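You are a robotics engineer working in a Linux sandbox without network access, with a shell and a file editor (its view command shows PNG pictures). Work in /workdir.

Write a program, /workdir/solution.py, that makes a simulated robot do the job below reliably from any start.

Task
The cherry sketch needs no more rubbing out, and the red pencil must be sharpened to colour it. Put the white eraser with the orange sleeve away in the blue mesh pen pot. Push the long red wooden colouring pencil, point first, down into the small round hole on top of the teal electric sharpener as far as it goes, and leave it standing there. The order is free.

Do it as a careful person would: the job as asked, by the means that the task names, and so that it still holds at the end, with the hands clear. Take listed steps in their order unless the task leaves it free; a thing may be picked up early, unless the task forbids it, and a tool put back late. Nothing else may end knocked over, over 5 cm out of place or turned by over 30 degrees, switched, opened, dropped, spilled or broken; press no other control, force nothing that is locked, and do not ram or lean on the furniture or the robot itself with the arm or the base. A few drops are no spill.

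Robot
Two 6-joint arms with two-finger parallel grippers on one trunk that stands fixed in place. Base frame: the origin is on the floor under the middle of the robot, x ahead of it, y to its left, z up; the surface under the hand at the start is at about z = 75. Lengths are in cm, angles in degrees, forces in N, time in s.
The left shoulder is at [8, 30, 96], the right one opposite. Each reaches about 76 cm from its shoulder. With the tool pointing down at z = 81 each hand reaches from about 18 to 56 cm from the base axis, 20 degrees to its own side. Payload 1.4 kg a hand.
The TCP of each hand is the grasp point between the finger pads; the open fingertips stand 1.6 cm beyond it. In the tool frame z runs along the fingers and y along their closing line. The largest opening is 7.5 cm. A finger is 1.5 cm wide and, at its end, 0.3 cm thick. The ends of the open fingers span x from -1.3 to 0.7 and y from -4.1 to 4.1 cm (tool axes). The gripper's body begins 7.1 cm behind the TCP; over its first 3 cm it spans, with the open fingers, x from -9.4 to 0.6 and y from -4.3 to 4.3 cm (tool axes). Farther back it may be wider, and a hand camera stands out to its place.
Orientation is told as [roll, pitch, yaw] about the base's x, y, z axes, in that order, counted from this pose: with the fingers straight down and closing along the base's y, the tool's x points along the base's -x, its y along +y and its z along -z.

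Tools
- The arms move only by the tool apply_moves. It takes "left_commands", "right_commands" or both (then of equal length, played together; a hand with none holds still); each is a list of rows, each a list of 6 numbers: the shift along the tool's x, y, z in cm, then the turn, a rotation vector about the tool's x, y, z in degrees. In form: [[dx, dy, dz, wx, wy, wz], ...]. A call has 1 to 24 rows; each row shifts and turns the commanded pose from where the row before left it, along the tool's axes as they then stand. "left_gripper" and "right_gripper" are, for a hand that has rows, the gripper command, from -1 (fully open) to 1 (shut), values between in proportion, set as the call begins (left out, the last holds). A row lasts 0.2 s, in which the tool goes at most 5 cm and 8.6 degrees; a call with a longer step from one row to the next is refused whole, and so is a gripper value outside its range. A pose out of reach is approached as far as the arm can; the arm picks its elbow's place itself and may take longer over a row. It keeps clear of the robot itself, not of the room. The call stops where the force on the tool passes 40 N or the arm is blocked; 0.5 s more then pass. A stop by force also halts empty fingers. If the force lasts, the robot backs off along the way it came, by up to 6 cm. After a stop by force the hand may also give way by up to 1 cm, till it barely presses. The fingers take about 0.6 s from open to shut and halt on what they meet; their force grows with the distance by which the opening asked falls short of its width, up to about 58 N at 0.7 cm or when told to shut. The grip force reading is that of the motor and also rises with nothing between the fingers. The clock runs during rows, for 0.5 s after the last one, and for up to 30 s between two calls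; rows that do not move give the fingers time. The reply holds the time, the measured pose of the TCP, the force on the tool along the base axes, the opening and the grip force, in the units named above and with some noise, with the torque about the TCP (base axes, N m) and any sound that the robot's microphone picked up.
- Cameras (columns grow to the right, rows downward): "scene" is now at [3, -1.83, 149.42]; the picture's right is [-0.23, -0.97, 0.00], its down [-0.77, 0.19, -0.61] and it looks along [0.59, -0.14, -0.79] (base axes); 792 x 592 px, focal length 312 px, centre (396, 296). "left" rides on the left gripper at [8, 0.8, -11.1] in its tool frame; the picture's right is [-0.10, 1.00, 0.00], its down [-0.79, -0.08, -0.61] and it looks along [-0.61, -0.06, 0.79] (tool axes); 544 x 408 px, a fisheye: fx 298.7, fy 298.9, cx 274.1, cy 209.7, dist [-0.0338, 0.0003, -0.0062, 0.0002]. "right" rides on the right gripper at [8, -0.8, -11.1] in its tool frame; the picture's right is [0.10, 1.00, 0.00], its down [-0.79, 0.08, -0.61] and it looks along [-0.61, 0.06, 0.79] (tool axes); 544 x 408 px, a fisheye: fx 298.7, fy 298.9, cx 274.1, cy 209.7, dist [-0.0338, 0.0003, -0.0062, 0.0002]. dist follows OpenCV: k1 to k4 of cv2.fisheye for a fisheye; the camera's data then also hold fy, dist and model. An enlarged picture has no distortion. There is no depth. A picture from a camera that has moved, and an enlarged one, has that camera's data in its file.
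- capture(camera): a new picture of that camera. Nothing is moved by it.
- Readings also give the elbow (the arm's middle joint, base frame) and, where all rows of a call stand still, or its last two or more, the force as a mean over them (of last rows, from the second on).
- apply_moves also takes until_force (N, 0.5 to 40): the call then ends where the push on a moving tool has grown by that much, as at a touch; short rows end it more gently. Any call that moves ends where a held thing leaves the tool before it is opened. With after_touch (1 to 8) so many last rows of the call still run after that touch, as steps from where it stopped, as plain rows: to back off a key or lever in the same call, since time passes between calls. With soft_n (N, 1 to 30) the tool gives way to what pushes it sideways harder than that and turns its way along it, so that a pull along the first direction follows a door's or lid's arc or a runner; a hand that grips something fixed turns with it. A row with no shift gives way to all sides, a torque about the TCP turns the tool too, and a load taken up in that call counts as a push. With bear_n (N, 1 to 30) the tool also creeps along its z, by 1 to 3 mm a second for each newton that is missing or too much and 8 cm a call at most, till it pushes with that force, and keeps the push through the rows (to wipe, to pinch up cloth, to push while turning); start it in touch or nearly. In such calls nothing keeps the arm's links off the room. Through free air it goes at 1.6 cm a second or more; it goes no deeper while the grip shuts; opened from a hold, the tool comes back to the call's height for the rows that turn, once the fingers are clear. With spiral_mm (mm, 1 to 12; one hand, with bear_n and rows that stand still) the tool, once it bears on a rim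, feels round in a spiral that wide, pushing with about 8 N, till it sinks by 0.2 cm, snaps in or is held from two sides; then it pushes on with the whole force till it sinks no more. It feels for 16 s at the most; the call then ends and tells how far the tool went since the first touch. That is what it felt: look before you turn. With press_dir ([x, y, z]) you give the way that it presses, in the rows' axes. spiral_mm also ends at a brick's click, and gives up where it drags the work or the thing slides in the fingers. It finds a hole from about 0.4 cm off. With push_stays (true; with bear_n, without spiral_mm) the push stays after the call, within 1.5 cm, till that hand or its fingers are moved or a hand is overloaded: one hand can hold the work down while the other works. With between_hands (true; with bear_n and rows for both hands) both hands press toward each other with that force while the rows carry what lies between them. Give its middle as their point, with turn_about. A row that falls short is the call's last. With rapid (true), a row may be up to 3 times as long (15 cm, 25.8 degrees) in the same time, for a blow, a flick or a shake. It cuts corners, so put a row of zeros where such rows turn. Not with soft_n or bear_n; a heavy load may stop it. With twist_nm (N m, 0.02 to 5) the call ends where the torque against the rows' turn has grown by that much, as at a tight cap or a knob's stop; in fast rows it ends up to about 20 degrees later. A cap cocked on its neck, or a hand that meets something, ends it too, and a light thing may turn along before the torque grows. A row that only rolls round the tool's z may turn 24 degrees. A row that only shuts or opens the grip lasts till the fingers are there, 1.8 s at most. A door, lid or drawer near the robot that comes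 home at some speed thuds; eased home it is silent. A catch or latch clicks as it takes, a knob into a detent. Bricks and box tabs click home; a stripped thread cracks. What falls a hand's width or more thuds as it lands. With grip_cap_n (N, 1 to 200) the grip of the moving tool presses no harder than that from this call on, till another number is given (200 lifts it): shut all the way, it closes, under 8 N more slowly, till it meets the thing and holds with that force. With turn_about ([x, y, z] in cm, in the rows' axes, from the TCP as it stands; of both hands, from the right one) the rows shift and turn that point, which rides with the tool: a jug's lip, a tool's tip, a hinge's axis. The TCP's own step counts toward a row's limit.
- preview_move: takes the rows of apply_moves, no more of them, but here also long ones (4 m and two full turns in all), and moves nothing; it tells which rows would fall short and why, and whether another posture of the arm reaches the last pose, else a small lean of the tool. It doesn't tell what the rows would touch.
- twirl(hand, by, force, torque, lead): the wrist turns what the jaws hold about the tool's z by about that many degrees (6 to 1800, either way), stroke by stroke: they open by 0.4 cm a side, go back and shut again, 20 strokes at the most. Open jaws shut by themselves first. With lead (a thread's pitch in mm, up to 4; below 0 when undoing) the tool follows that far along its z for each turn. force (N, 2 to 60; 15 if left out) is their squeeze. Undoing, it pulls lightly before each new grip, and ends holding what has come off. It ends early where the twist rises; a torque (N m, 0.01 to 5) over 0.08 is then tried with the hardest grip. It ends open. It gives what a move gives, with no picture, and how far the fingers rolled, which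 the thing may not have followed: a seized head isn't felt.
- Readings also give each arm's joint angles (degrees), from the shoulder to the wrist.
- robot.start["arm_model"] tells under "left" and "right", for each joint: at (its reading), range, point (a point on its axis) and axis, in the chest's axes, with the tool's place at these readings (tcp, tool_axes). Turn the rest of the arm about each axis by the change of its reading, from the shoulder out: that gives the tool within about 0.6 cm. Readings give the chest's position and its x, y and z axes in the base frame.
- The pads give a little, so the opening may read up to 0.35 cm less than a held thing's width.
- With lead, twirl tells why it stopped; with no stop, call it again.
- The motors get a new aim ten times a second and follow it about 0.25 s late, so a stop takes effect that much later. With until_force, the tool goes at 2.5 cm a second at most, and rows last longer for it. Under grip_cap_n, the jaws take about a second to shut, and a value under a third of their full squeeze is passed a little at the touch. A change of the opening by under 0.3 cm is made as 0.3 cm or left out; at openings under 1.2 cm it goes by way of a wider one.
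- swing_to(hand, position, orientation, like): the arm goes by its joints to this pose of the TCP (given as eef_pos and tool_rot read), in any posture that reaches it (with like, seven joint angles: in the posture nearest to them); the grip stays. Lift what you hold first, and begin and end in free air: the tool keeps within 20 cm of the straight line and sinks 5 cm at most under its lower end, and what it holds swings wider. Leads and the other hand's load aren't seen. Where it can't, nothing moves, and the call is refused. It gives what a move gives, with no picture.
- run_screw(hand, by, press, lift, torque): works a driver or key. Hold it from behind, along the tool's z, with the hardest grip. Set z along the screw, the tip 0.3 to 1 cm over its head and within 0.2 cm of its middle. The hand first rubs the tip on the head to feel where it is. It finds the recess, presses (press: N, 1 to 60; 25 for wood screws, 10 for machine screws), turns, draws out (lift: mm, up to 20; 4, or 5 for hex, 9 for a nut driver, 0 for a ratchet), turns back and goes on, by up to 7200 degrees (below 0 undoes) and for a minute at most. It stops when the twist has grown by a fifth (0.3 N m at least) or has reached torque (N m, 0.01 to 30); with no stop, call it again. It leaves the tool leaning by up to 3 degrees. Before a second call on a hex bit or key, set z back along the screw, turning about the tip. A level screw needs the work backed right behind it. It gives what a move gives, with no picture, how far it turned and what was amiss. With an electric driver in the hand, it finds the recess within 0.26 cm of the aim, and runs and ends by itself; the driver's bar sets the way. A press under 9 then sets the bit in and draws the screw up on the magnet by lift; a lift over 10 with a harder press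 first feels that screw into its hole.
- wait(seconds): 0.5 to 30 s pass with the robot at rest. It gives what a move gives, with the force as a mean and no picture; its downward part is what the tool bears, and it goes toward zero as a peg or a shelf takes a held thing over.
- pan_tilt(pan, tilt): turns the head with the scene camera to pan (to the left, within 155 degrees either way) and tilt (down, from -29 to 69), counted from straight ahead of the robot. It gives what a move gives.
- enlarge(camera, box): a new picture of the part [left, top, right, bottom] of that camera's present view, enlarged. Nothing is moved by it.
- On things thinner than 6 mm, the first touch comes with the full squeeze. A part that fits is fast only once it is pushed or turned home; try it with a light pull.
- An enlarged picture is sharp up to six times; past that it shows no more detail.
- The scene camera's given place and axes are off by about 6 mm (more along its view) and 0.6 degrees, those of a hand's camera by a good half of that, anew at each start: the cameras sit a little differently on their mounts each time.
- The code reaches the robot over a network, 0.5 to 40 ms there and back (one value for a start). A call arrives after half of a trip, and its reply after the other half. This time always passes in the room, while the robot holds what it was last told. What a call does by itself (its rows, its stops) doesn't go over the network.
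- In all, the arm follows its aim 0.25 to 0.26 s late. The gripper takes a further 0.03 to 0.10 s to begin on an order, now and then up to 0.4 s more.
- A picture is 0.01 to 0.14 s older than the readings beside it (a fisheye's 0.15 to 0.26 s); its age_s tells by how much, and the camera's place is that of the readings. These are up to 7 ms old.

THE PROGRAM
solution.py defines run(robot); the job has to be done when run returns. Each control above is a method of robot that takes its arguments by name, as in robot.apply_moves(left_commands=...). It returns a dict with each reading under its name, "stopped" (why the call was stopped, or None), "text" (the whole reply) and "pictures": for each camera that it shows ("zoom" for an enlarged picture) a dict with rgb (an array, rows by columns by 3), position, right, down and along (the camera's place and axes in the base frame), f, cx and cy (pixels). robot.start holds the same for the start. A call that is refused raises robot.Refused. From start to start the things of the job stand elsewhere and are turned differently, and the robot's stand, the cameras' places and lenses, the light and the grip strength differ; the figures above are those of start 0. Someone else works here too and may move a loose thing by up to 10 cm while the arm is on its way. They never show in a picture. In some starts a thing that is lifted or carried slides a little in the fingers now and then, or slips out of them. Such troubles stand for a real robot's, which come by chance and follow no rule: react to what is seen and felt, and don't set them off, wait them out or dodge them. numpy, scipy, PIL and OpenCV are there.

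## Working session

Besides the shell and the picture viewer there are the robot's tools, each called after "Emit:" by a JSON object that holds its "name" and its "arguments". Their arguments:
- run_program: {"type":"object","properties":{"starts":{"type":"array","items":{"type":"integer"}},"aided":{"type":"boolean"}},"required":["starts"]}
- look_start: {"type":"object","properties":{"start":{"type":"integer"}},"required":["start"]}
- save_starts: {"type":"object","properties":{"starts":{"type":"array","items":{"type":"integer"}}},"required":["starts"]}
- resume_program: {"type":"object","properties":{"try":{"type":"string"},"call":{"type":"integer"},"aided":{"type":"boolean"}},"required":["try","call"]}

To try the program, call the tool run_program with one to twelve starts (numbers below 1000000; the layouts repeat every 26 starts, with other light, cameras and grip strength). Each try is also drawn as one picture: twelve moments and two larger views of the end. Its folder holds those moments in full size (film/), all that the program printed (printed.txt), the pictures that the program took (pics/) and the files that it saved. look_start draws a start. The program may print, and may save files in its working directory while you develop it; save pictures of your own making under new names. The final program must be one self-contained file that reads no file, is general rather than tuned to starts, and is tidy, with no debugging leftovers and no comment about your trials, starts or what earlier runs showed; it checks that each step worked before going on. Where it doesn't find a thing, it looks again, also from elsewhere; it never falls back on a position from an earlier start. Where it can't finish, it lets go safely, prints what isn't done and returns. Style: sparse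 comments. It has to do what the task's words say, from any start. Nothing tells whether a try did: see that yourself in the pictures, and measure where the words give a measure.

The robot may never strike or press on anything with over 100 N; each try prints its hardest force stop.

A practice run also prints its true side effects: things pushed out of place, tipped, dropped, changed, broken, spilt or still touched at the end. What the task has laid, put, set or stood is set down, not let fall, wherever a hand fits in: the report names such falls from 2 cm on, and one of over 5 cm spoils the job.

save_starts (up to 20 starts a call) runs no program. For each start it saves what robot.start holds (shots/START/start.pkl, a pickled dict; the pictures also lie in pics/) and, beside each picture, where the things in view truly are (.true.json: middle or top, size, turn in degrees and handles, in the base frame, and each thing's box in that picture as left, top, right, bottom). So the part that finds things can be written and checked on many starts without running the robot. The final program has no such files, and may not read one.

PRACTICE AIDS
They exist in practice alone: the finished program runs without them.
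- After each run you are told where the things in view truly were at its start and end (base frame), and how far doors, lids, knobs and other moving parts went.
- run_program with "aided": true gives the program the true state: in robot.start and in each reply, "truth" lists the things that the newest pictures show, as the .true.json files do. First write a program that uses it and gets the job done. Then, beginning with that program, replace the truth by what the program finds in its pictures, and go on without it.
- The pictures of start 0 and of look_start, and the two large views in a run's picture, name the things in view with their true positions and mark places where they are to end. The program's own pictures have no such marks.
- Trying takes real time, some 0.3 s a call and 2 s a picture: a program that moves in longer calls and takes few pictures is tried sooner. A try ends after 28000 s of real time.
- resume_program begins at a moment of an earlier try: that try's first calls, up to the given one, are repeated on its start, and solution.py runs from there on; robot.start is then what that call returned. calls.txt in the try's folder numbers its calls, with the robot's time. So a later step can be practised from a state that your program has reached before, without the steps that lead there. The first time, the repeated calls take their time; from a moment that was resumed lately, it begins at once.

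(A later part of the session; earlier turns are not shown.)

View /workdir/v/ext.png

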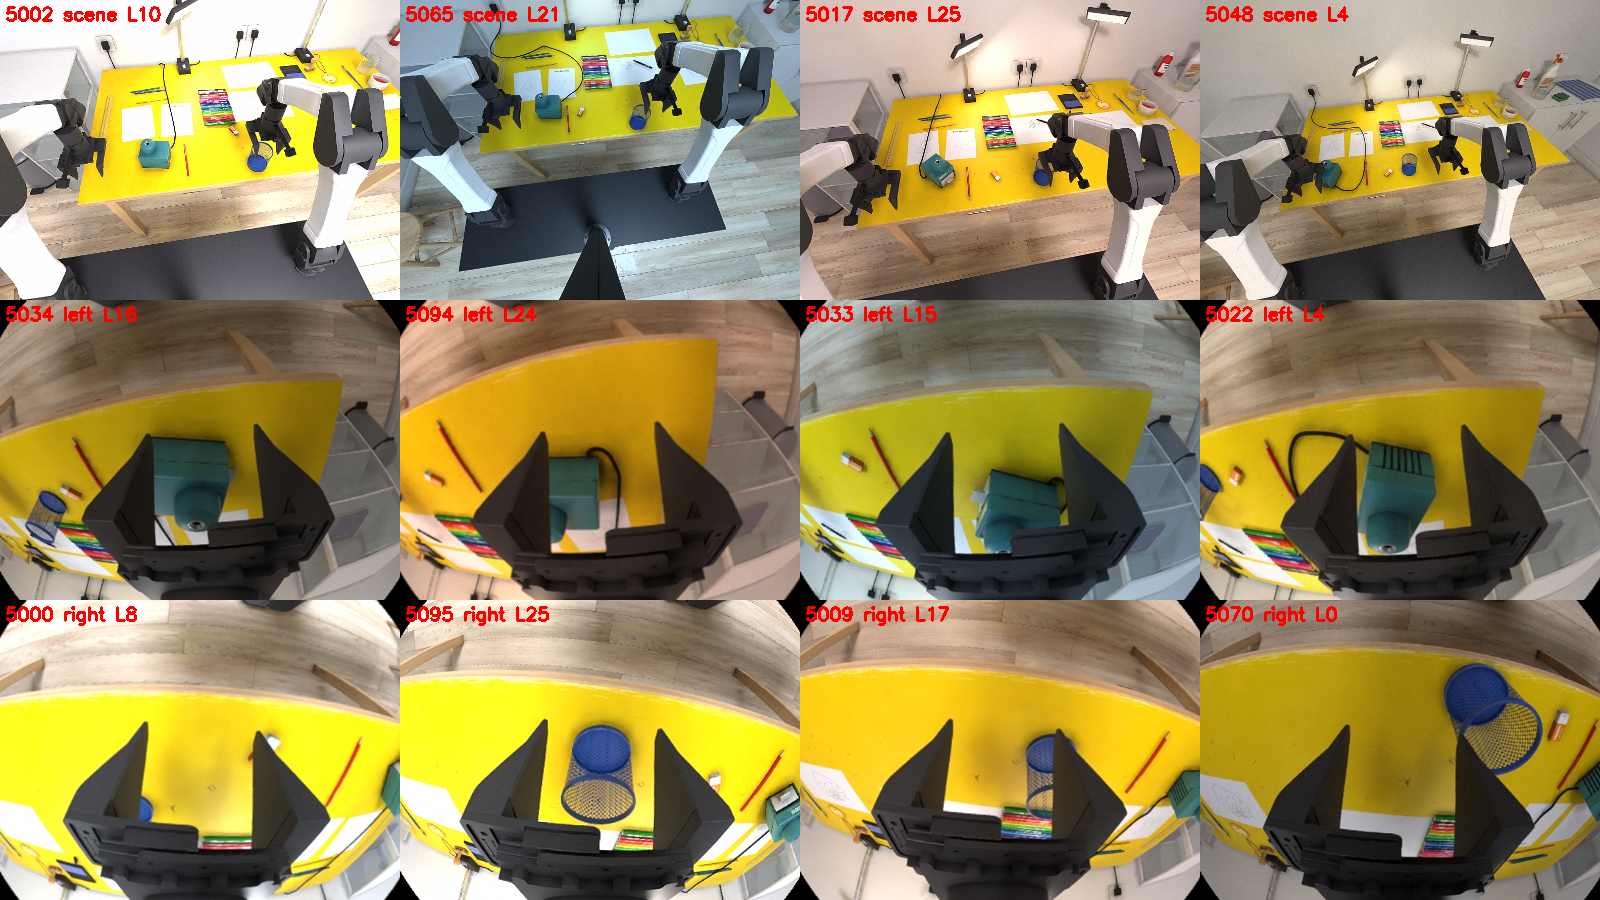

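Emit:
{"name": "run_program", "arguments": {"starts": [5002,5065,5000,5095,5094,5033,5034,5017,5048,5009], "aided": true}}

```text
start 5002: the program ran to its end; ended at 183 s after 127 calls; force stops 0; side effects: none; picture: runs/031_start5002/film.png
truly, at the start (base frame, cm): eraser middle [61.3, -25.2, 75.6], turned -158.0 degrees; pen pot middle [43.2, -30.6, 79.9], turned -16.0 degrees; blunt colouring pencil middle [48.4, -2.0, 75.4], turned -90.0 degrees; sharpener's mouth top [51.3, 11.8, 83.0], turned 170.0 degrees; shavings tray middle [51.5, 13.1, 77.7], turned 170.0 degrees; electric pencil sharpener middle [51.0, 10.0, 80.9], turned 170.0 degrees; felt pen cap middle [66.1, -25.1, 75.6], turned -3.0 degrees; wine felt pen cap middle [67.5, -25.3, 75.6], turned 87.0 degrees; felt pen middle [66.4, -19.4, 75.6], turned -3.0 degrees; felt pen cap middle [68.9, -25.2, 75.6], turned -3.0 degrees; wine felt pen middle [67.8, -19.5, 75.6], turned 87.0 degrees; felt pen cap middle [70.2, -25.1, 75.6], turned -3.0 degrees; felt pen middle [69.2, -19.4, 75.6], turned -3.0 degrees; felt pen cap middle [71.8, -25.3, 75.6], turned -3.0 degrees; felt pen middle [70.6, -19.4, 75.6], turned -3.0 degrees; lime felt pen cap middle [73.1, -25.4, 75.6], turned -4.0 degrees
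truly, at the end (base frame, cm): eraser middle [42.0, -30.4, 76.0], turned 169.0 degrees; pen pot middle [42.9, -30.5, 79.9], turned -16.0 degrees; blunt colouring pencil middle [51.1, 12.2, 91.6], turned -61.0 degrees; sharpener's mouth top [51.3, 11.8, 83.0], turned 170.0 degrees; felt pen cap middle [66.1, -25.1, 75.6], turned -3.0 degrees; shavings tray middle [51.6, 13.1, 77.7], turned 170.0 degrees; wine felt pen cap middle [67.5, -25.3, 75.6], turned 87.0 degrees; electric pencil sharpener middle [51.0, 10.0, 80.9], turned 170.0 degrees; felt pen cap middle [68.9, -25.2, 75.6], turned -3.0 degrees; felt pen cap middle [70.2, -25.1, 75.6], turned -3.0 degrees; felt pen cap middle [71.8, -25.3, 75.6], turned -3.0 degrees; felt pen middle [66.4, -19.4, 75.6], turned -3.0 degrees; begun strawberry drawing middle [77.1, -42.6, 75.0], its own corners [[67.0, -27.5, 75.0], [66.3, -57.1, 75.0], [87.2, -57.7, 75.0], [88.0, -28.0, 75.0]], 100% lying open
truly, parts that move: left table drawer slides from 0 (shut) to 320 (open) mm: 0 at the start, 0 to 0 on the way, 0 at the end
Done.

start 5065: the program ran to its end; ended at 182 s after 117 calls; force stops 0; side effects: none; picture: runs/031_start5065/film.png
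truly, at the start (base frame, cm): eraser middle [52.1, 1.1, 75.6], turned -30.0 degrees; pen pot middle [42.1, -26.1, 79.9], turned -155.0 degrees; blunt colouring pencil middle [48.4, 8.0, 75.4], turned -90.0 degrees; sharpener's mouth top [54.4, 18.0, 83.0], turned 175.0 degrees; shavings tray middle [54.5, 19.3, 77.7], turned 175.0 degrees; electric pencil sharpener middle [54.2, 16.2, 80.9], turned 175.0 degrees; felt pen cap middle [66.1, -15.1, 75.6], turned -3.0 degrees; wine felt pen cap middle [67.5, -15.3, 75.6], turned 87.0 degrees; felt pen cap middle [68.9, -15.2, 75.6], turned -3.0 degrees; pencil sketch of cherries middle [73.5, 28.5, 75.0], its own corners [[62.5, 35.1, 75.0], [63.5, 20.4, 75.0], [84.5, 21.9, 75.0], [83.5, 36.6, 75.0]], 100% lying open; felt pen cap middle [70.2, -15.1, 75.6], turned -3.0 degrees; felt pen middle [66.4, -9.4, 75.6], turned -3.0 degrees; felt pen cap middle [71.8, -15.3, 75.6], turned -3.0 degrees; wine felt pen middle [67.8, -9.5, 75.6], turned 87.0 degrees; lime felt pen cap middle [73.1, -15.4, 75.6], turned -4.0 degrees; left table drawer middle [58.7, 5.0, 65.5], slid to 0.0 (shut 0.0, open 32.0)
truly, at the end (base frame, cm): eraser middle [41.6, -26.2, 76.0], turned 9.0 degrees; pen pot middle [41.9, -26.1, 79.9], turned -154.0 degrees; blunt colouring pencil middle [53.9, 18.3, 91.6], turned -62.0 degrees; sharpener's mouth top [54.4, 18.0, 83.0], turned 175.0 degrees; electric pencil sharpener middle [54.2, 16.2, 80.9], turned 175.0 degrees; right table drawer middle [58.7, -65.0, 65.5], slid to 0.0 (shut 0.0, open 32.0); pencil sketch of cherries middle [73.5, 28.5, 75.0], its own corners [[62.5, 35.1, 75.0], [63.5, 20.4, 75.0], [84.5, 21.9, 75.0], [83.5, 36.6, 75.0]], 100% lying open
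truly, parts that move: left table drawer slides from 0 (shut) to 320 (open) mm: 0 at the start, 0 to 0 on the way, 0 at the end; right table drawer slides from 0 (shut) to 320 (open) mm: 0 at the start, 0 to 0 on the way, 0 at the end
Done.

start 5000: the program ran to its end; ended at 183 s after 108 calls; force stops 0; side effects: none; picture: runs/031_start5000/film.png
truly, at the start (base frame, cm): eraser middle [48.6, -20.3, 75.6], turned 154.0 degrees; pen pot middle [62.4, -40.8, 79.9], turned 139.0 degrees; blunt colouring pencil middle [53.4, -2.0, 75.4], turned -90.0 degrees; sharpener's mouth top [52.3, 17.4, 83.0], turned -64.0 degrees; electric pencil sharpener middle [53.9, 18.2, 80.9], turned -64.0 degrees; shavings tray middle [51.1, 16.8, 77.7], turned -64.0 degrees; felt pen cap middle [71.1, -25.1, 75.6], turned -3.0 degrees; wine felt pen cap middle [72.5, -25.3, 75.6], turned 87.0 degrees; felt pen middle [71.4, -19.4, 75.6], turned -3.0 degrees; felt pen cap middle [73.9, -25.2, 75.6], turned -3.0 degrees; wine felt pen middle [72.8, -19.5, 75.6], turned 87.0 degrees; felt pen cap middle [75.2, -25.1, 75.6], turned -3.0 degrees; felt pen middle [74.2, -19.4, 75.6], turned -3.0 degrees; felt pen cap middle [76.8, -25.3, 75.6], turned -3.0 degrees; felt pen middle [75.6, -19.4, 75.6], turned -3.0 degrees; lime felt pen cap middle [78.1, -25.4, 75.6], turned -4.0 degrees
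truly, at the end (base frame, cm): eraser middle [63.0, -41.1, 76.0], turned 170.0 degrees; pen pot middle [62.4, -40.8, 79.9], turned 139.0 degrees; blunt colouring pencil middle [52.6, 17.8, 91.6], turned -64.0 degrees; sharpener's mouth top [52.3, 17.4, 83.0], turned -64.0 degrees; electric pencil sharpener middle [53.9, 18.2, 80.9], turned -64.0 degrees; shavings tray middle [51.1, 16.8, 77.7], turned -64.0 degrees; felt pen cap middle [71.1, -25.1, 75.6], turned -3.0 degrees; wine felt pen cap middle [72.5, -25.3, 75.6], turned 87.0 degrees
truly, parts that move: left table drawer slides from 0 (shut) to 320 (open) mm: 0 at the start, 0 to 0 on the way, 0 at the end
Done.

start 5095: the program ran to its end; ended at 183 s after 117 calls; force stops 0; side effects: none; picture: runs/031_start5095/film.png
truly, at the start (base frame, cm): eraser middle [54.7, -9.1, 75.6], turned -155.0 degrees; pen pot middle [50.6, -29.2, 79.9], turned 40.0 degrees; blunt colouring pencil middle [53.4, 3.0, 75.4], turned -90.0 degrees; sharpener's mouth top [57.8, 13.6, 83.0], turned -49.0 degrees; electric pencil sharpener middle [59.1, 14.8, 80.9], turned -49.0 degrees; shavings tray middle [56.8, 12.7, 77.7], turned -48.0 degrees; felt pen cap middle [71.1, -20.1, 75.6], turned -3.0 degrees; wine felt pen cap middle [72.5, -20.3, 75.6], turned 87.0 degrees; felt pen cap middle [73.9, -20.2, 75.6], turned -3.0 degrees; felt pen middle [71.4, -14.4, 75.6], turned -3.0 degrees; felt pen cap middle [75.2, -20.1, 75.6], turned -3.0 degrees; wine felt pen middle [72.8, -14.5, 75.6], turned 87.0 degrees; felt pen cap middle [76.8, -20.3, 75.6], turned -3.0 degrees; felt pen middle [74.2, -14.4, 75.6], turned -3.0 degrees; lime felt pen cap middle [78.1, -20.4, 75.6], turned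 -4.0 degrees; felt pen middle [75.6, -14.4, 75.6], turned -3.0 degrees
truly, at the end (base frame, cm): eraser middle [48.1, -35.7, 76.0], turned 171.0 degrees; pen pot middle [48.9, -35.5, 79.9], turned 39.0 degrees; blunt colouring pencil middle [57.6, 14.0, 91.6], turned -44.0 degrees; sharpener's mouth top [57.9, 13.4, 83.0], turned -47.0 degrees; electric pencil sharpener middle [59.2, 14.6, 80.9], turned -47.0 degrees; shavings tray middle [56.9, 12.4, 77.7], turned -47.0 degrees
truly, parts that move: left table drawer slides from 0 (shut) to 320 (open) mm: 0 at the start, 0 to 0 on the way, 0 at the end
Done.

start 5094: the program ran to its end; ended at 197 s after 137 calls; force stops 0; side effects: none; picture: runs/031_start5094/film.png
truly, at the start (base frame, cm): eraser middle [52.0, -8.5, 75.6], turned -128.0 degrees; pen pot middle [55.5, -37.7, 79.9], turned 27.0 degrees; blunt colouring pencil middle [48.4, 3.0, 75.4], turned -90.0 degrees; sharpener's mouth top [54.8, 19.7, 83.0], turned -8.0 degrees; electric pencil sharpener middle [55.0, 21.5, 80.9], turned -8.0 degrees; shavings tray middle [54.6, 18.4, 77.7], turned -8.0 degrees; felt pen cap middle [66.1, -20.1, 75.6], turned -3.0 degrees; wine felt pen cap middle [67.5, -20.3, 75.6], turned 87.0 degrees; felt pen cap middle [68.9, -20.2, 75.6], turned -3.0 degrees; felt pen middle [66.4, -14.4, 75.6], turned -3.0 degrees; felt pen cap middle [70.2, -20.1, 75.6], turned -3.0 degrees; wine felt pen middle [67.8, -14.5, 75.6], turned 87.0 degrees; felt pen cap middle [71.8, -20.3, 75.6], turned -3.0 degrees; felt pen middle [69.2, -14.4, 75.6], turned -3.0 degrees; lime felt pen cap middle [73.1, -20.4, 75.6], turned -4.0 degrees; pencil sketch of cherries middle [73.5, 23.5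, 75.0], its own corners [[62.5, 30.1, 75.0], [63.5, 15.4, 75.0], [84.5, 16.9, 75.0], [83.5, 31.6, 75.0]], 100% lying open
truly, at the end (base frame, cm): eraser middle [51.8, -46.1, 76.0], turned 156.0 degrees; pen pot middle [52.2, -46.2, 79.9], turned 27.0 degrees; blunt colouring pencil middle [54.1, 19.9, 91.6], turned -65.0 degrees; sharpener's mouth top [54.8, 19.7, 83.0], turned -8.0 degrees; electric pencil sharpener middle [55.0, 21.5, 80.9], turned -8.0 degrees; shavings tray middle [54.6, 18.4, 77.7], turned -8.0 degrees; felt pen cap middle [66.1, -20.1, 75.6], turned -3.0 degrees; right table drawer middle [58.7, -70.0, 65.5], slid to 0.0 (shut 0.0, open 32.0); wine felt pen cap middle [67.5, -20.3, 75.6], turned 87.0 degrees; felt pen cap middle [68.9, -20.2, 75.6], turned -3.0 degrees
truly, parts that move: right table drawer slides from 0 (shut) to 320 (open) mm: 0 at the start, 0 to 0 on the way, 0 at the end; left table drawer slides from 0 (shut) to 320 (open) mm: 0 at the start, 0 to 0 on the way, 0 at the end
Done.

start 5033: the program ran to its end; ended at 201 s after 131 calls; force stops 0; side effects: none; picture: runs/031_start5033/film.png
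truly, at the start (base frame, cm): eraser middle [51.5, -0.1, 75.6], turned -128.0 degrees; pen pot middle [48.1, -27.8, 79.9], turned -82.0 degrees; blunt colouring pencil middle [53.4, 8.0, 75.4], turned -90.0 degrees; sharpener's mouth top [59.0, 28.2, 83.0], turned -22.0 degrees; electric pencil sharpener middle [59.7, 29.9, 80.9], turned -22.0 degrees; shavings tray middle [58.5, 27.0, 77.7], turned -22.0 degrees; felt pen cap middle [71.1, -15.1, 75.6], turned -3.0 degrees; wine felt pen cap middle [72.5, -15.3, 75.6], turned 87.0 degrees; felt pen cap middle [73.9, -15.2, 75.6], turned -3.0 degrees; felt pen cap middle [75.2, -15.1, 75.6], turned -3.0 degrees; felt pen middle [71.4, -9.4, 75.6], turned -3.0 degrees; pencil sketch of cherries middle [78.5, 28.5, 75.0], its own corners [[67.5, 35.1, 75.0], [68.5, 20.4, 75.0], [89.5, 21.9, 75.0], [88.5, 36.6, 75.0]], 100% lying open; wine felt pen middle [72.8, -9.5, 75.6], turned 87.0 degrees; left table drawer middle [63.7, 5.0, 65.5], slid to 0.0 (shut 0.0, open 32.0); felt pen cap middle [76.8, -15.3, 75.6], turned -3.0 degrees; felt pen middle [74.2, -9.4, 75.6], turned -3.0 degrees
truly, at the end (base frame, cm): eraser middle [47.2, -28.0, 76.0], turned 177.0 degrees; pen pot middle [48.0, -27.9, 79.9], turned -83.0 degrees; blunt colouring pencil middle [59.5, 28.2, 91.6], turned -23.0 degrees; sharpener's mouth top [59.0, 28.2, 83.0], turned -22.0 degrees; electric pencil sharpener middle [59.7, 29.9, 80.9], turned -22.0 degrees; shavings tray middle [58.5, 27.0, 77.7], turned -22.0 degrees; right table drawer middle [63.7, -65.0, 65.5], slid to 0.0 (shut 0.0, open 32.0)
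truly, parts that move: left table drawer slides from 0 (shut) to 320 (open) mm: 0 at the start, 0 to 0 on the way, 0 at the end; right table drawer slides from 0 (shut) to 320 (open) mm: 0 at the start, 0 to 0 on the way, 0 at the end
Starting over: the pencil may have been moved
Done.

start 5034: the program ran to its end; ended at 176 s after 112 calls; force stops 0; side effects: none; picture: runs/031_start5034/film.png
truly, at the start (base frame, cm): eraser middle [57.8, -0.8, 75.6], turned -136.0 degrees; pen pot middle [61.4, -10.0, 79.9], turned -17.0 degrees; blunt colouring pencil middle [53.4, 8.0, 75.4], turned -90.0 degrees; sharpener's mouth top [52.7, 27.3, 83.0], turned 167.0 degrees; electric pencil sharpener middle [52.3, 25.6, 80.9], turned 167.0 degrees; shavings tray middle [53.0, 28.6, 77.7], turned 167.0 degrees; felt pen cap middle [71.1, -15.1, 75.6], turned -3.0 degrees; wine felt pen cap middle [72.5, -15.3, 75.6], turned 87.0 degrees; felt pen cap middle [73.9, -15.2, 75.6], turned -3.0 degrees; felt pen cap middle [75.2, -15.1, 75.6], turned -3.0 degrees; felt pen middle [71.4, -9.4, 75.6], turned -3.0 degrees; pencil sketch of cherries middle [78.5, 28.5, 75.0], its own corners [[67.5, 35.1, 75.0], [68.5, 20.4, 75.0], [89.5, 21.9, 75.0], [88.5, 36.6, 75.0]], 100% lying open; wine felt pen middle [72.8, -9.5, 75.6], turned 87.0 degrees; felt pen cap middle [76.8, -15.3, 75.6], turned -3.0 degrees; left table drawer middle [63.7, 5.0, 65.5], slid to 0.0 (shut 0.0, open 32.0); felt pen middle [74.2, -9.4, 75.6], turned -3.0 degrees
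truly, at the end (base frame, cm): eraser middle [61.7, -10.7, 76.0], turned -168.0 degrees; pen pot middle [61.4, -10.0, 79.9], turned -17.0 degrees; blunt colouring pencil middle [52.5, 27.3, 91.7], turned -53.0 degrees; sharpener's mouth top [52.7, 27.3, 83.0], turned 167.0 degrees; electric pencil sharpener middle [52.3, 25.6, 80.9], turned 167.0 degrees; right table drawer middle [63.7, -65.0, 65.5], slid to 0.0 (shut 0.0, open 32.0)
truly, parts that move: left table drawer slides from 0 (shut) to 320 (open) mm: 0 at the start, 0 to 0 on the way, 0 at the end; right table drawer slides from 0 (shut) to 320 (open) mm: 0 at the start, 0 to 0 on the way, 0 at the end
Done.

start 5017: the program ran to its end; ended at 187 s after 112 calls; force stops 0; side effects: none; picture: runs/031_start5017/film.png
truly, at the start (base frame, cm): eraser middle [54.7, -9.1, 75.6], turned -155.0 degrees; pen pot middle [50.6, -29.2, 79.9], turned 40.0 degrees; blunt colouring pencil middle [53.4, 3.0, 75.4], turned -90.0 degrees; sharpener's mouth top [57.8, 13.6, 83.0], turned -49.0 degrees; electric pencil sharpener middle [59.1, 14.8, 80.9], turned -49.0 degrees; shavings tray middle [56.8, 12.7, 77.7], turned -48.0 degrees; felt pen cap middle [71.1, -20.1, 75.6], turned -3.0 degrees; wine felt pen cap middle [72.5, -20.3, 75.6], turned 87.0 degrees; felt pen cap middle [73.9, -20.2, 75.6], turned -3.0 degrees; felt pen middle [71.4, -14.4, 75.6], turned -3.0 degrees; felt pen cap middle [75.2, -20.1, 75.6], turned -3.0 degrees; wine felt pen middle [72.8, -14.5, 75.6], turned 87.0 degrees; felt pen cap middle [76.8, -20.3, 75.6], turned -3.0 degrees; felt pen middle [74.2, -14.4, 75.6], turned -3.0 degrees; lime felt pen cap middle [78.1, -20.4, 75.6], turned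 -4.0 degrees; pencil sketch of cherries middle [78.5, 23.5, 75.0], its own corners [[67.5, 30.1, 75.0], [68.5, 15.4, 75.0], [89.5, 16.8, 75.0], [88.5, 31.6, 75.0]], 100% lying open
truly, at the end (base frame, cm): eraser middle [49.6, -29.0, 76.0], turned -177.0 degrees; pen pot middle [50.5, -29.1, 79.9], turned 42.0 degrees; blunt colouring pencil middle [58.1, 13.5, 91.6], turned -47.0 degrees; sharpener's mouth top [57.8, 13.5, 83.0], turned -48.0 degrees; electric pencil sharpener middle [59.1, 14.7, 80.9], turned -48.0 degrees; shavings tray middle [56.8, 12.6, 77.7], turned -48.0 degrees
truly, parts that move: left table drawer slides from 0 (shut) to 320 (open) mm: 0 at the start, 0 to 0 on the way, 0 at the end
Done.

start 5048: the program ran to its end; ended at 178 s after 120 calls; force stops 0; side effects: none; picture: runs/031_start5048/film.png
truly, at the start (base frame, cm): eraser middle [51.7, -4.0, 75.6], turned -52.0 degrees; pen pot middle [51.9, -15.4, 79.9], turned -35.0 degrees; blunt colouring pencil middle [53.4, 8.0, 75.4], turned -91.0 degrees; sharpener's mouth top [55.7, 26.2, 83.0], turned 69.0 degrees; electric pencil sharpener middle [54.0, 26.9, 80.9], turned 69.0 degrees; shavings tray middle [56.9, 25.8, 77.7], turned 69.0 degrees; felt pen cap middle [71.1, -15.1, 75.6], turned -3.0 degrees; wine felt pen cap middle [72.5, -15.3, 75.6], turned 87.0 degrees; felt pen cap middle [73.9, -15.2, 75.6], turned -3.0 degrees; felt pen cap middle [75.2, -15.1, 75.6], turned -3.0 degrees; felt pen middle [71.4, -9.4, 75.6], turned -3.0 degrees; pencil sketch of cherries middle [78.5, 28.5, 75.0], its own corners [[67.5, 35.1, 75.0], [68.5, 20.4, 75.0], [89.5, 21.9, 75.0], [88.5, 36.6, 75.0]], 100% lying open; wine felt pen middle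 [72.8, -9.5, 75.6], turned 87.0 degrees; left table drawer middle [63.7, 5.0, 65.5], slid to 0.0 (shut 0.0, open 32.0); felt pen cap middle [76.8, -15.3, 75.6], turned -3.0 degrees; felt pen middle [74.2, -9.4, 75.6], turned -3.0 degrees
truly, at the end (base frame, cm): eraser middle [51.9, -15.6, 76.0], turned -49.0 degrees; pen pot middle [51.9, -15.4, 79.9], turned -35.0 degrees; blunt colouring pencil middle [55.2, 26.0, 91.6], turned -50.0 degrees; sharpener's mouth top [55.7, 26.2, 83.0], turned 69.0 degrees; electric pencil sharpener middle [54.0, 26.9, 80.9], turned 69.0 degrees; right table drawer middle [63.7, -65.0, 65.5], slid to 0.0 (shut 0.0, open 32.0)
truly, parts that move: left table drawer slides from 0 (shut) to 320 (open) mm: 0 at the start, 0 to 0 on the way, 0 at the end; right table drawer slides from 0 (shut) to 320 (open) mm: 0 at the start, 0 to 0 on the way, 0 at the end
Done.

start 5009: the program ran to its end; ended at 606 s after 406 calls; force stops 0; side effects: none; picture: runs/031_start5009/film.png
truly, at the start (base frame, cm): eraser middle [65.4, -9.1, 75.6], turned 92.0 degrees; pen pot middle [53.7, -21.7, 79.9], turned 128.0 degrees; blunt colouring pencil middle [53.4, -2.0, 75.4], turned -90.0 degrees; sharpener's mouth top [56.5, 18.1, 83.0], turned -173.0 degrees; shavings tray middle [56.3, 19.4, 77.7], turned -173.0 degrees; electric pencil sharpener middle [56.7, 16.3, 80.9], turned -173.0 degrees; felt pen cap middle [71.1, -25.1, 75.6], turned -3.0 degrees; wine felt pen cap middle [72.5, -25.3, 75.6], turned 87.0 degrees; felt pen middle [71.4, -19.4, 75.6], turned -3.0 degrees; felt pen cap middle [73.9, -25.2, 75.6], turned -3.0 degrees; wine felt pen middle [72.8, -19.5, 75.6], turned 87.0 degrees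; felt pen cap middle [75.2, -25.1, 75.6], turned -3.0 degrees; felt pen middle [74.2, -19.4, 75.6], turned -3.0 degrees; felt pen cap middle [76.8, -25.3, 75.6], turned -3.0 degrees; felt pen middle [75.6, -19.4, 75.6], turned -3.0 degrees; lime felt pen cap middle [78.1, -25.4, 75.6], turned -4.0 degrees
truly, at the end (base frame, cm): eraser middle [52.0, -21.1, 76.0], turned -169.0 degrees; pen pot middle [52.3, -20.9, 79.9], turned 136.0 degrees; blunt colouring pencil middle [55.9, 18.1, 91.6], turned -56.0 degrees; sharpener's mouth top [56.5, 18.1, 83.0], turned -173.0 degrees; shavings tray middle [56.3, 19.4, 77.7], turned -173.0 degrees; electric pencil sharpener middle [56.7, 16.3, 80.9], turned -173.0 degrees
truly, parts that move: left table drawer slides from 0 (shut) to 320 (open) mm: 0 at the start, 0 to 0 on the way, 0 at the end
Starting over: the eraser cannot go into the pot as it is held
Starting over: the eraser may have been moved
Starting over: the hand met the pen pot
Starting over: the hand met the pen pot
Starting over: the hand met the pen pot
Done.
```

```bash
cd /workdir && cat lg.sh mv.sh sm.sh; ls runs/031_start5009 | head; grep -n -E "TROUBLE|^.{0,12}(pot|grasp|held eraser|  held|search eraser|   lower)" runs/031_start5009/log.txt | cut -c1-230 | head -90
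```

```text
#!/bin/bash
# lg.sh run [from to] : log without moves
grep -n -v '^     mv\|^search\|^front\|^orange\|^scene stands None' /workdir/runs/$1/log.txt | sed 's/  */ /g' | cut -c1-190 | sed -n "${2:-1},${3:-40}p"
#!/bin/bash
sed -n "$2,$3p" /workdir/runs/$1/log.txt | sed "s/  */ /g; s/\['stops so far: [0-9]*'\]//" | cut -c1-${4:-170}
#!/bin/bash
# short summary of runs
for d in /workdir/runs/$1*; do echo "== $(basename $d) $(tail -1 $d/calls.txt | cut -d' ' -f2)s"; grep -h '^TROUBLE\|lower\|^stands\|^TRUE.*moved\|^align' $d/log.txt | sed 's/  */ /g; s/^align \(\[[^]]*\]\) \[[^]]*\]/A \1/; s/ lower: off/ off/; s/^\(TRUE.*moved [0-9.]* [0-9.]*\).*/\1/' | cut -c1-100 | tr '\n' ';' | cut -c1-${2:-900}; echo; done
calls.txt
film
film.png
log.txt
pics
printed.txt
solution.py
1:TRUE pen pot [53.70 -21.70 79.90] 0  2.00 [39.52 29.71 94.91]
11:search pen pot [56.00 -6.00 75.00] [53.82 -21.55 84.85]
12:orange in pot [53.54 -21.44 85.25] 0.00
14:search eraser [56.00 -6.00 75.00] [65.75 -8.94 75.60]@92
15:grasp right 12.02 [65.16 -8.96 76.59] 45.00 7.50 [-13.00 -0.34 11.00]
18:grasp right 12.11 [64.58 -10.43 76.59] 45.00 7.50 [0.00 0.00 6.00]
21:grasp right 11.48 [64.78 -10.34 76.59] 45.00 7.50 [0.00 0.00 3.00]
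34:   lower: off -2.32
35:grasp right 11.54 [65.16 -10.23 76.59] 45.00 7.50 [0.00 0.00 0.68]
49:   lower: off -0.03
52:TROUBLE the eraser cannot go into the pot as it is held
62:   lower: off -0.92
70:search pen pot [56.00 -6.00 75.00] [53.82 -21.55 84.85]
71:orange in pot [53.54 -21.44 85.25] 0.00
73:search eraser [56.00 -6.00 75.00] [50.23 4.11 75.60]@179
74:grasp right 2.81 [49.67 4.12 76.68] 35.00 5.50 [-9.00 0.16 11.00]
78:TROUBLE the eraser may have been moved
83:search pen pot [56.00 -6.00 75.00] [53.82 -21.55 84.85]
84:orange in pot [53.54 -21.44 85.25] 0.00
86:search eraser [56.00 -6.00 75.00] [50.23 4.13 75.60]@178
87:grasp right 2.82 [49.67 4.15 76.68] 35.00 5.50 [-9.00 0.24 11.00]
91:grasp right 3.61 [50.55 1.02 76.68] 35.00 5.50 [0.00 0.00 6.00]
95:grasp right 3.35 [49.97 1.91 76.68] 35.00 5.50 [0.00 0.00 3.00]
108:   lower: off -1.55
109:grasp right 2.97 [50.11 2.12 76.68] 35.00 5.50 [0.00 0.00 1.45]
122:   lower: off -0.04
127:  held eraser [0.00 0.00 0.00]
128:pot [54.92 -23.52 84.85] [52.99 -22.13 84.13] 1.30 [54.67 -23.56 83.37] 20.00
130:pot [52.99 -22.13 84.13] [52.96 -22.06 83.98] 1.26 [52.74 -22.17 82.65] 20.00
138:TRUE pen pot [53.40 -21.40 79.90] 0 moved 0.6 193.00 [52.11 -22.23 88.82]
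140:TROUBLE the hand met the pen pot
152:   lower: off -1.82
159:search pen pot [56.00 -6.00 75.00] [53.51 -21.26 84.86]
160:orange in pot [53.22 -21.16 85.27] 0.00
162:search eraser [56.00 -6.00 75.00] [50.23 4.75 75.60]@-138
163:grasp right 1.99 [49.84 4.39 76.71] 30.00 5.50 [-5.16 -4.73 11.00]
167:grasp right 2.37 [48.82 2.79 76.71] 30.00 5.50 [0.00 0.00 6.00]
170:grasp right 2.12 [49.46 2.79 76.71] 30.00 5.50 [0.00 0.00 3.00]
183:   lower: off -1.49
184:grasp right 2.13 [49.94 2.78 76.71] 30.00 5.50 [0.00 0.00 1.51]
196:   lower: off -0.02
201:  held eraser [0.00 0.00 0.00]
202:pot [54.22 -22.02 84.86] [52.80 -21.98 83.89] 1.33 [53.78 -22.10 82.72] 20.00
204:pot [52.80 -21.98 83.89] [52.63 -21.96 83.92] 1.32 [52.36 -22.06 81.75] 20.00
211:TRUE pen pot [53.10 -21.40 79.90] 0 moved 0.4 289.60 [51.78 -22.04 89.41]
213:TROUBLE the hand met the pen pot
224:   lower: off -1.47
231:search pen pot [56.00 -6.00 75.00] [53.24 -21.21 84.86]
232:orange in pot [52.93 -21.09 85.29] 0.00
234:search eraser [56.00 -6.00 75.00] [47.69 4.62 75.60]@-136
235:grasp right 1.67 [47.33 4.27 76.72] 25.00 5.50 [-4.35 -4.13 11.00]
240:grasp right 1.81 [46.25 2.20 76.72] 25.00 5.50 [0.00 0.00 6.00]
244:grasp right 1.68 [47.02 2.38 76.72] 25.00 5.50 [0.00 0.00 3.00]
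257:   lower: off -1.19
258:grasp right 1.68 [47.33 2.49 76.72] 25.00 5.50 [0.00 0.00 1.81]
271:   lower: off -0.03
276:  held eraser [0.00 0.00 0.00]
277:pot [53.74 -22.31 84.86] [52.39 -21.99 84.09] 1.33 [53.30 -22.39 82.72] 20.00
279:pot [52.39 -21.99 84.09] [52.37 -21.74 83.97] 1.32 [51.95 -22.07 81.95] 20.00
284:TRUE pen pot [53.70 -21.30 79.90] 0 moved 0.6 380.10 [52.52 -21.67 85.16]
287:TRUE pen pot [52.80 -21.20 79.90] 0 moved 0.9 383.70 [51.27 -21.86 89.53]
289:TROUBLE the hand met the pen pot
300:   lower: off -1.29
307:search pen pot [56.00 -6.00 75.00] [52.92 -21.09 84.85]
308:orange in pot [52.69 -21.00 85.20] 0.00
310:search eraser [56.00 -6.00 75.00] [47.21 4.17 75.60]@-138
311:grasp right 1.68 [46.85 3.83 76.72] 25.00 5.50 [-4.42 -4.05 11.00]
315:grasp right 2.18 [45.70 1.83 76.72] 25.00 5.50 [0.00 0.00 6.00]
318:grasp right 1.81 [46.54 1.86 76.72] 25.00 5.50 [0.00 0.00 3.00]
330:   lower: off -1.22
331:grasp right 1.68 [46.89 2.01 76.72] 25.00 5.50 [0.00 0.00 1.78]
345:   lower: off -0.05
350:  held eraser [0.00 0.00 0.00]
351:pot [53.28 -22.26 84.85] [52.02 -21.83 83.98] 1.33 [52.84 -22.34 82.71] 20.00
354:pot [52.02 -21.83 83.98] [52.08 -21.61 84.01] 1.32 [51.58 -21.91 81.84] 20.00
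363:TRUE pen pot [52.40 -20.80 79.90] 0 moved 0.6 478.00 [51.81 -21.63 82.03]
371:search pen pot [56.00 -6.00 75.00] [52.43 -20.74 84.85]
372:orange in pot [52.15 -20.65 85.26] 5.25
373:search eraser [56.00 -6.00 75.00] in the pot
376:search pen pot [56.00 -6.00 75.00] [52.44 -20.73 84.85]
380:grasp right 2.14 [48.79 -1.79 76.73] 20.00 3.60 [-4.00 0.01 11.00]
384:grasp right 2.45 [46.73 -3.98 76.73] 20.00 3.60 [0.00 0.00 6.00]
387:grasp right 2.39 [47.25 -3.98 76.73] 20.00 3.60 [0.00 0.00 3.00]
400:   lower: off -1.06
401:grasp right 2.16 [47.61 -3.90 76.73] 20.00 3.60 [0.00 0.00 1.94]
412:   lower: off 0.01
444:   lower: off 1.45
456:search pen pot [56.00 -6.00 75.00] [52.45 -20.73 84.86]
460:search pen pot [56.00 -6.00 75.00] [52.43 -20.74 84.85]
461:orange in pot [52.12 -20.63 85.28] 5.22
```

```bash
cd /workdir && cat src/d_plan.py src/dbg.py
```

```text
# ---------------------------------------------------------------- planning

Goal = namedtuple("Goal", "cost position axes")
Grasp = namedtuple("Grasp", "cost position axes arm opening held")

GIVER_OFFSET, TAKER_OFFSET = 4.3, -2.0
TAKER_ALONG = np.array([np.cos(np.radians(35)), 0, np.sin(np.radians(35))])
TAKER_HOLD = Bar(-0.5 * Z - TAKER_OFFSET * TAKER_ALONG, TAKER_ALONG, PENCIL_SIZE, Z)
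TAKER_OPENING = 4.5
BACK_OFF = np.array([0.2, 0.0, -1.0])
WITHDRAWAL = 8.0


def risk(arm, p, r, opening, held=None, wanted=3.0, without=None):
    """For each pose, a cost that grows near the joints' limits and near things; infinite where it cannot be."""
    q, spare = joints(arm.name, p, r)
    cost = np.full(len(q), np.inf)
    good = spare > 2
    if good.any():
        centres, radii = arm_balls(arm.name, q[good], opening, held)
        over_desk = (centres[..., 2] - radii - DESK)[:, FINGER_BALLS:].min(-1)
        gap = np.minimum(arm.room.gaps(centres, radii, without).min(-1), over_desk)
        strain = np.maximum(0, 14 - spare[good]) / 3 + np.maximum(0, 62 - q[good, 2]) / 8
        cost[good] = np.where(gap > 0.5, strain + 0.7 * np.maximum(0, wanted - gap) ** 2, np.inf)
    return cost


def blind_cost(room, views):
    return sum(3.0 * (angle(views, blind) < 12) for blind in room.blind_views)


def cheapest(cost):
    order = np.argsort(cost)
    return order[np.isfinite(cost[order])]


def best_goal(cost, p, r):
    k = np.argmin(cost)
    return Goal(cost[k], p[k], r[k]) if np.isfinite(cost[k]) else None


def cost_of(goal, otherwise):
    return min(goal.cost, otherwise) if goal else otherwise


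def desk_grasps(arm, bar, opening, offsets, sides=(0, 180), skews=(0,), tilts=(0,), near=None):
    """Ways to take a lying bar, the best first. Offsets run along the bar from its middle."""
    offset, side, skew, tilt, lean = grid(offsets, sides, skews, tilts, np.arange(-35.0, 56, 5))
    camera_side = turn(UP, side) @ bar.along
    square = leaning(camera_side, lean)
    r = turn(turn(UP, side + skew) @ bar.along, tilt) @ turn(UP, skew) @ square
    rise = 0.65 * np.abs(np.sin(np.radians(lean))) + opening / 2 * np.abs(np.sin(np.radians(tilt)))
    pads = camera_side * (0.018 * lean - 0.27)[:, None]
    p = (bar.centre + np.outer(offset, bar.along) - pads) * FLAT + np.outer(DESK + rise, UP) - r @ FINGERTIP
    cost = ((lean - 12) / 22) ** 2 + (skew / 9) ** 2 + (tilt / 7) ** 2 + (offset - offsets[0]) ** 2
    cost = cost + risk(arm, p, r, opening) + 0.3 * risk(arm, p + 6 * UP, r, opening)
    good = np.isfinite(cost)
    centres, radii = tool_balls(arm.name, p[good], r[good], opening)
    cost[good] += 4 * np.maximum(0, 0.7 - arm.room.clutter_gaps(centres, radii, bar).min(-1, initial=9))
    cost[good] += np.minimum(30 * np.maximum(0, 0.9 - arm.room.cord_gaps(bar, p[good], r[good], opening)) ** 2, 30)
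    cost += blind_cost(arm.room, bar.centre - p - 3 * UP - r @ camera_place(arm.name))
    for failed in arm.failed_grasps:
        cost += 2 * (turn_size(failed, r) < 14)
    if near:
        cost += turn_size(near.axes, r) / 4
    return [Grasp(cost[k], p[k], r[k], arm, opening, in_hand(bar, p[k], square[k])) for k in cheapest(cost)[:12]]


def plan_eraser_grasp(arms, eraser, near=None):
    """A grasp from which the eraser can go into the pot, or else one that can bring it nearer."""
    across, lengthwise = [], []
    for arm in arms:
        for spare, cost in ((3.4, 0), (2.2, 1.5)):
            found = desk_grasps(arm, eraser, eraser.size[1] + spare, (0, -1, 1), (0, 180),
                                (-18, -9, 0, 9, 18), (-14, 0, 14), near)
            across += [g._replace(cost=g.cost + cost) for g in found[:3]]
        found = desk_grasps(arm, eraser, FULL_OPENING, (0,), (90, 270), (-8, 0, 8), near=near)
        lengthwise += [g._replace(cost=g.cost + 9) for g in found[:1]]
    across = [g._replace(cost=g.cost + cost_of(plan_release(g.arm, g.held), 8)) for g in across]
    return min(across + lengthwise, key=lambda g: g.cost, default=None)


def plan_pencil_grasp(arms, pencil, near=None):
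    """A grasp that serves for inserting, or else for handing over, or else for bringing the pencil nearer.

    Where the cord leaves no room for one, the fingers only straddle an end of the pencil, and nothing is held.
    """
    options = []
    for arm in arms:
        for opening, cost in ((3.6, 0), (2.4, 1.5)):
            for grasp in desk_grasps(arm, pencil, opening, (-1.5, -3, 0), near=near):
                options.append(grasp._replace(cost=grasp.cost + cost + cost_of(plan_insertion(arm, grasp.held), 15)))
            for grasp in desk_grasps(arm, pencil, opening, (GIVER_OFFSET, 5.2, 3.4), near=near)[:1]:
                later = 2 + cost_of(plan_insertion(arm.partner, TAKER_HOLD), 13)
                options.append(grasp._replace(cost=grasp.cost + cost + later))
            for grasp in desk_grasps(arm, pencil, opening, (0, -2, 2, -4, -6), skews=(-10, 0, 10), near=near)[:1]:
                options.append(grasp._replace(cost=grasp.cost + cost + 15))
        if len(arm.room.cord_near(pencil, 2.0)):
            for end in (7.8, -7.6):
                for grasp in desk_grasps(arm, pencil, 2.0, (end,), near=near)[:1]:
                    options.append(grasp._replace(cost=grasp.cost + 12, held=None))
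    return min(options, key=lambda g: g.cost, default=None)


def plan_first_look(grasp):
    """A place above all that stands on the desk from which the hand's camera sees the place of the grasp."""
    arm, target = grasp.arm, grasp.position * FLAT + UP * (DESK + 0.5)
    height, back, inward = grid(np.arange(6.0, 19), np.arange(0.0, 14), np.arange(0.0, 11, 2))
    p = grasp.position + np.outer(height, UP) + np.outer(back, unit(grasp.axes[:, 0] * FLAT))
    p += np.outer(inward, unit((shoulder(arm.name) - target) * FLAT))
    r = np.broadcast_to(grasp.axes, (len(p), 3, 3))
    camera = p + grasp.axes @ camera_place(arm.name)
    off_axis = angle(target - camera, grasp.axes @ CAMERA_AXIS)
    hidden = arm.room.gaps(np.linspace(target, camera, 16)[2:], 1.0).min(0) < 0
    cost = risk(arm, p, r, grasp.opening, wanted=4.5) + np.maximum(height / 3, 15 - height) + back / 8 + inward / 5
    cost += np.maximum(0, off_axis - 20) / 3 + 10 * hidden + blind_cost(arm.room, target - camera)
    return p[np.argmin(cost)]


def plan_rest(arm):
    """A pose that lays the held thing on a free patch in the middle of the desk."""
    x, y, azimuth = grid(np.arange(-6.0, 9, 2), np.arange(-20.0, 21, 2.5), np.arange(0, 360, 15.0))
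    centre = arm.room.middle + np.stack([x, y, np.full(len(x), arm.held.size[2] / 2)], -1)
    p, r = pose_for(arm.held, centre, heading(azimuth), -UP)
    p = p + np.outer(np.maximum(0, DESK + 0.3 - (p + r @ FINGERTIP)[:, 2]), UP)
    cost = (x ** 2 + y ** 2) / 50 + risk(arm, p, r, arm.width + 2, wanted=5) + risk(arm, p + 6 * UP, r, arm.width)
    if arm.held.size == PENCIL_SIZE:
        cost += ((azimuth - 180) / 40) ** 2
    good = np.isfinite(cost)
    centres, radii = tool_balls(arm.name, p[good], r[good], arm.width + 2, arm.held)
    standing = arm.room.gaps(centres, radii).min(-1, initial=9)
    lying = np.minimum(arm.room.clutter_gaps(centres, radii), cKDTree(arm.room.cord).query(centres)[0] - radii)
    lying = lying.min(-1, initial=9)
    cost[good] += 2 * np.maximum(0, 4 - standing) ** 2 + np.maximum(0, 3 - lying) ** 2
    return best_goal(cost, p, r)


def plan_release(arm, held):
    """The pose that has the eraser deepest in the pot while the opened fingers keep off its wall; or None."""
    opening = held.size[0 if abs(held.along[1]) > 0.7 else 1] + 0.8
    lean, shift, depth = grid(np.arange(-10.0, 51, 5), np.arange(-2.5, 2.6, 0.2), np.arange(1.0, 5.1, 0.33))
    r = leaning(X, lean)
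    p = np.outer(shift, X) - np.outer(depth, UP) - r @ FINGERTIP
    centres, radii = tool_balls(arm.name, p, r, opening, held)
    beside = np.abs(norm(centres * FLAT) - POT_RADIUS + POT_RIM / 2) - POT_RIM / 2
    wall = (outside(beside, centres[..., 2]) - radii).min(-1)
    worth = np.where(wall > 0.5, depth + 4 * np.minimum(wall, 0.9), -np.inf)
    best = [k for k in (np.argmax(np.where(lean == value, worth, -np.inf)) for value in set(lean)) if worth[k] > 0]
    if not best:
        return None
    k, azimuth = grid(best, np.arange(0, 360, 10.0))
    p, r = arm.room.pot + carried(turn(UP, azimuth), p[k]), turn(UP, azimuth) @ r[k]
    cost = risk(arm, p, r, opening, without="pot") + 0.3 * risk(arm, p + 8 * UP, r, opening, without="pot")
    cost += angle(heading(azimuth), shoulder(arm.name) * FLAT - arm.room.pot * FLAT) / 150 + (7.5 - worth[k])
    return best_goal(cost, p, r)


def withdrawn(p, r):
    return p - WITHDRAWAL * unit(r[..., 2] * FLAT) + UP


def insertion_goals(arm, held):
    """Poses that have the held pencil upright with its point at the mouth, in the scene camera's sight; best first."""
    mouth = arm.room.sharpener.mouth
    p, r = pose_for(held, mouth + UP * PENCIL_LENGTH / 2, -UP, heading(np.arange(0, 360, 10.0)))
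    deep = p - BORE_DEPTH * UP
    cost = risk(arm, p + 4 * UP, r, 1.0) + risk(arm, deep - UP, r, 5.0) + risk(arm, withdrawn(deep, r), r, 5.0)
    good = np.isfinite(cost)
    if good.any():
        q, spare = joints(arm.name, p[good] + UP, r[good])
        seen = sight_gap(arm.room.eye, [mouth, mouth + 4 * UP, mouth + 7 * UP], *arm_balls(arm.name, q, 1.0))
        cost[good] += np.where(seen > 0.3, 2 * np.maximum(0, 2 - seen), np.inf) + np.maximum(0, 30 - spare) / 15
    return [Goal(cost[k], p[k], r[k]) for k in cheapest(cost)]


def plan_insertion(arm, held):
    return next(iter(insertion_goals(arm, held)), None)


def plan_handover(giver):
    """The giver's pose for passing the pencil on, and the taker's way of coming at it; or None."""
    taker = giver.partner
    x, y, z, azimuth, dip, roll = grid((-4.0, 0.0, 4.0), (-3.0, 4.0, 11.0), (10.0, 13.0, 16.0, 20.0),
                                       np.arange(0, 360, 15.0), (0, 15, 30, 45), np.arange(-120, 121, 15.0))
    centre = giver.room.middle + np.stack([x, y, z], -1)
    along = heading(azimuth) * np.cos(np.radians(dip))[:, None] - np.outer(np.sin(np.radians(dip)), UP)
    down = carried(turn(along, roll), axes(-UP, along)[..., 0])
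    p, r = pose_for(giver.held, centre, along, down)
    from_edge = centre[:, 0] - np.abs(along[:, 0]) * PENCIL_LENGTH / 2 - giver.room.front
    base = np.where(joints(giver.name, p, r)[1] > 6, z / 5 + np.maximum(0, 10 - from_edge) / 3, np.inf)
    k, twist = grid(cheapest(base), (-100, -80, 80, 100))
    side = carried(turn(along[k], twist), down[k])
    p2, r2 = pose_for(TAKER_HOLD, centre[k], along[k], side)
    kept = joints(taker.name, p2, r2)[1] > 6
    k, side, p2, r2 = k[kept], side[kept], p2[kept], r2[kept]
    cost = base[k] + risk(giver, p[k], r[k], 3.0, giver.held, 5) + risk(taker, p2, r2, TAKER_OPENING, wanted=5)
    cost += risk(taker, p2 + 7 * r2 @ BACK_OFF, r2, TAKER_OPENING, wanted=5)
    cost += risk(giver, p[k] - 5 * r[k][..., 2], r[k], 3.0)
    best, best_cost = None, np.inf
    for i in cheapest(cost)[:300]:
        gap = ball_gap(arm_balls(giver.name, joints(giver.name, p[k[i]], r[k[i]])[0], 3.0),
                       arm_balls(taker.name, joints(taker.name, p2[i], r2[i])[0], TAKER_OPENING))
        total = cost[i] + 2 * max(0, 3.5 - gap)
        if gap > 1.8 and total < best_cost:
            best, best_cost = (p[k[i]], r[k[i]], side[i]), total
    return best


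def plan_watch(arm, goal):
    """A pose from which the hand's camera sees the other hand insert, from another side than the scene camera."""
    mouth, eye, inserter = arm.room.sharpener.mouth, arm.room.eye, arm.partner.name
    deep = goal.position - BORE_DEPTH * UP
    others = [arm_balls(inserter, joints(inserter, p, goal.axes)[0], 5.0)
              for p in (goal.position + UP, deep, withdrawn(deep, goal.axes))]
    azimuth, rise, distance, swing, nod = grid(np.arange(0, 360, 8.0), (20, 24, 28, 34, 42), (27, 32, 38, 45, 52),
                                               (-22, -8, 0, 8, 22), (0, 12))
    camera = mouth + distance[:, None] * (heading(azimuth) * np.cos(np.radians(rise))[:, None]
                                          + np.outer(np.sin(np.radians(rise)), UP))
    r = leaning(heading(azimuth + swing), 75.0 - rise + nod)
    p = camera - r @ camera_place(arm.name)
    alike = np.abs(heading(azimuth) @ unit((eye - mouth) * FLAT))
    cost = np.where(alike < 0.8, 8 * alike ** 2, np.inf) + ((rise - 34) / 8) ** 2 + (swing / 15) ** 2 + distance / 10
    cost += nod / 12 + risk(arm, p, r, FULL_OPENING, wanted=5)
    low = [mouth, mouth + 4 * UP, mouth + 7 * UP]
    whole = low + [mouth + STANDING_LENGTH * UP]
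    for k in cheapest(cost)[:400]:
        centres, radii = own = arm_balls(arm.name, joints(arm.name, p[k], r[k])[0], FULL_OPENING)
        if (min(ball_gap(own, other) for other in others) > 4.5 and segment_distance(centres, *whole[::3]).min() > 8
                and sight_gap(eye, whole, *own) > 1.5 and sight_gap(camera[k], low, *others[0]) > 1.2
                and sight_gap(camera[k], whole, centres[:FINGER_BALLS], radii[:FINGER_BALLS]) > 1.0):
            return Goal(cost[k], p[k], r[k])
    return None


def plan_watched_insertion(arm):
    """The poses of the inserting hand and of the watching hand; or None."""
    pairs = [(goal, plan_watch(arm.partner, goal)) for goal in insertion_goals(arm, arm.held)[:6]]
    return min((pair for pair in pairs if pair[1]), key=lambda pair: pair[0].cost + pair[1].cost / 2, default=None)
import time as _t
_log=open('log.txt','w')
np.set_printoptions(precision=2,suppress=True,linewidth=400)
def _f(x):
    if isinstance(x,(float,np.floating)): return '%.2f'%x
    if isinstance(x,np.ndarray): return '['+' '.join('%.2f'%v for v in x.ravel())+']'
    if isinstance(x,Bar): return _f(x.centre)+'@%.0f'%np.degrees(np.arctan2(x.along[1],x.along[0]))+(' edge' if x.size[2]>2 else '')
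    if isinstance(x,tuple): return '('+' '.join(_f(v) for v in x)+')'
    return str(x)
def log(*a): print(*[_f(x) for x in a],file=_log,flush=True)
def truth(readings,n):
    t=[t for t in readings.get('truth',[]) if t['name']==n];return t[0] if t else None
_last={}
def trace(arm,reply,options):
    p,r=arm.pose;pc,rc=arm.aim
    extra=[l for l in reply['text'].split('\n') if not l.startswith(('left','right','chest','head pan','clock'))]
    o=''
    if arm.held:
        t=truth(reply,'blunt colouring pencil' if arm.held.size[0]>9 else 'eraser')
        if t: o=f"true {t['centre']} {t['yaw']} {t['tilt']} inhand {r.T@(np.array(t['centre'])-p)-arm.held.centre}"
    for n in ('pen pot','electric pencil sharpener','eraser','blunt colouring pencil'):
        t=truth(reply,n)
        if t:
            c=np.array(t['centre']);held=any(a.held and (a.held.size[0]>9)==(n[0]=='b') and n[:2] in('bl','er') for a in (arm,arm.partner))
            if not held and (n not in _last or norm(c-_last[n])>0.25): log('TRUE',n[:8],c,t['tilt'],'moved %.1f'%norm(c-_last[n]) if n in _last else '',reply['clock'],p)
            _last[n]=c
    log('     mv',arm.name[0],reply['clock'],'at',p,'err',p-pc,round(turn_size(r,rc),1),'F',reply[arm.name+'_force'],'w',arm.width,reply['stopped'] or '',extra or '',o)
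```

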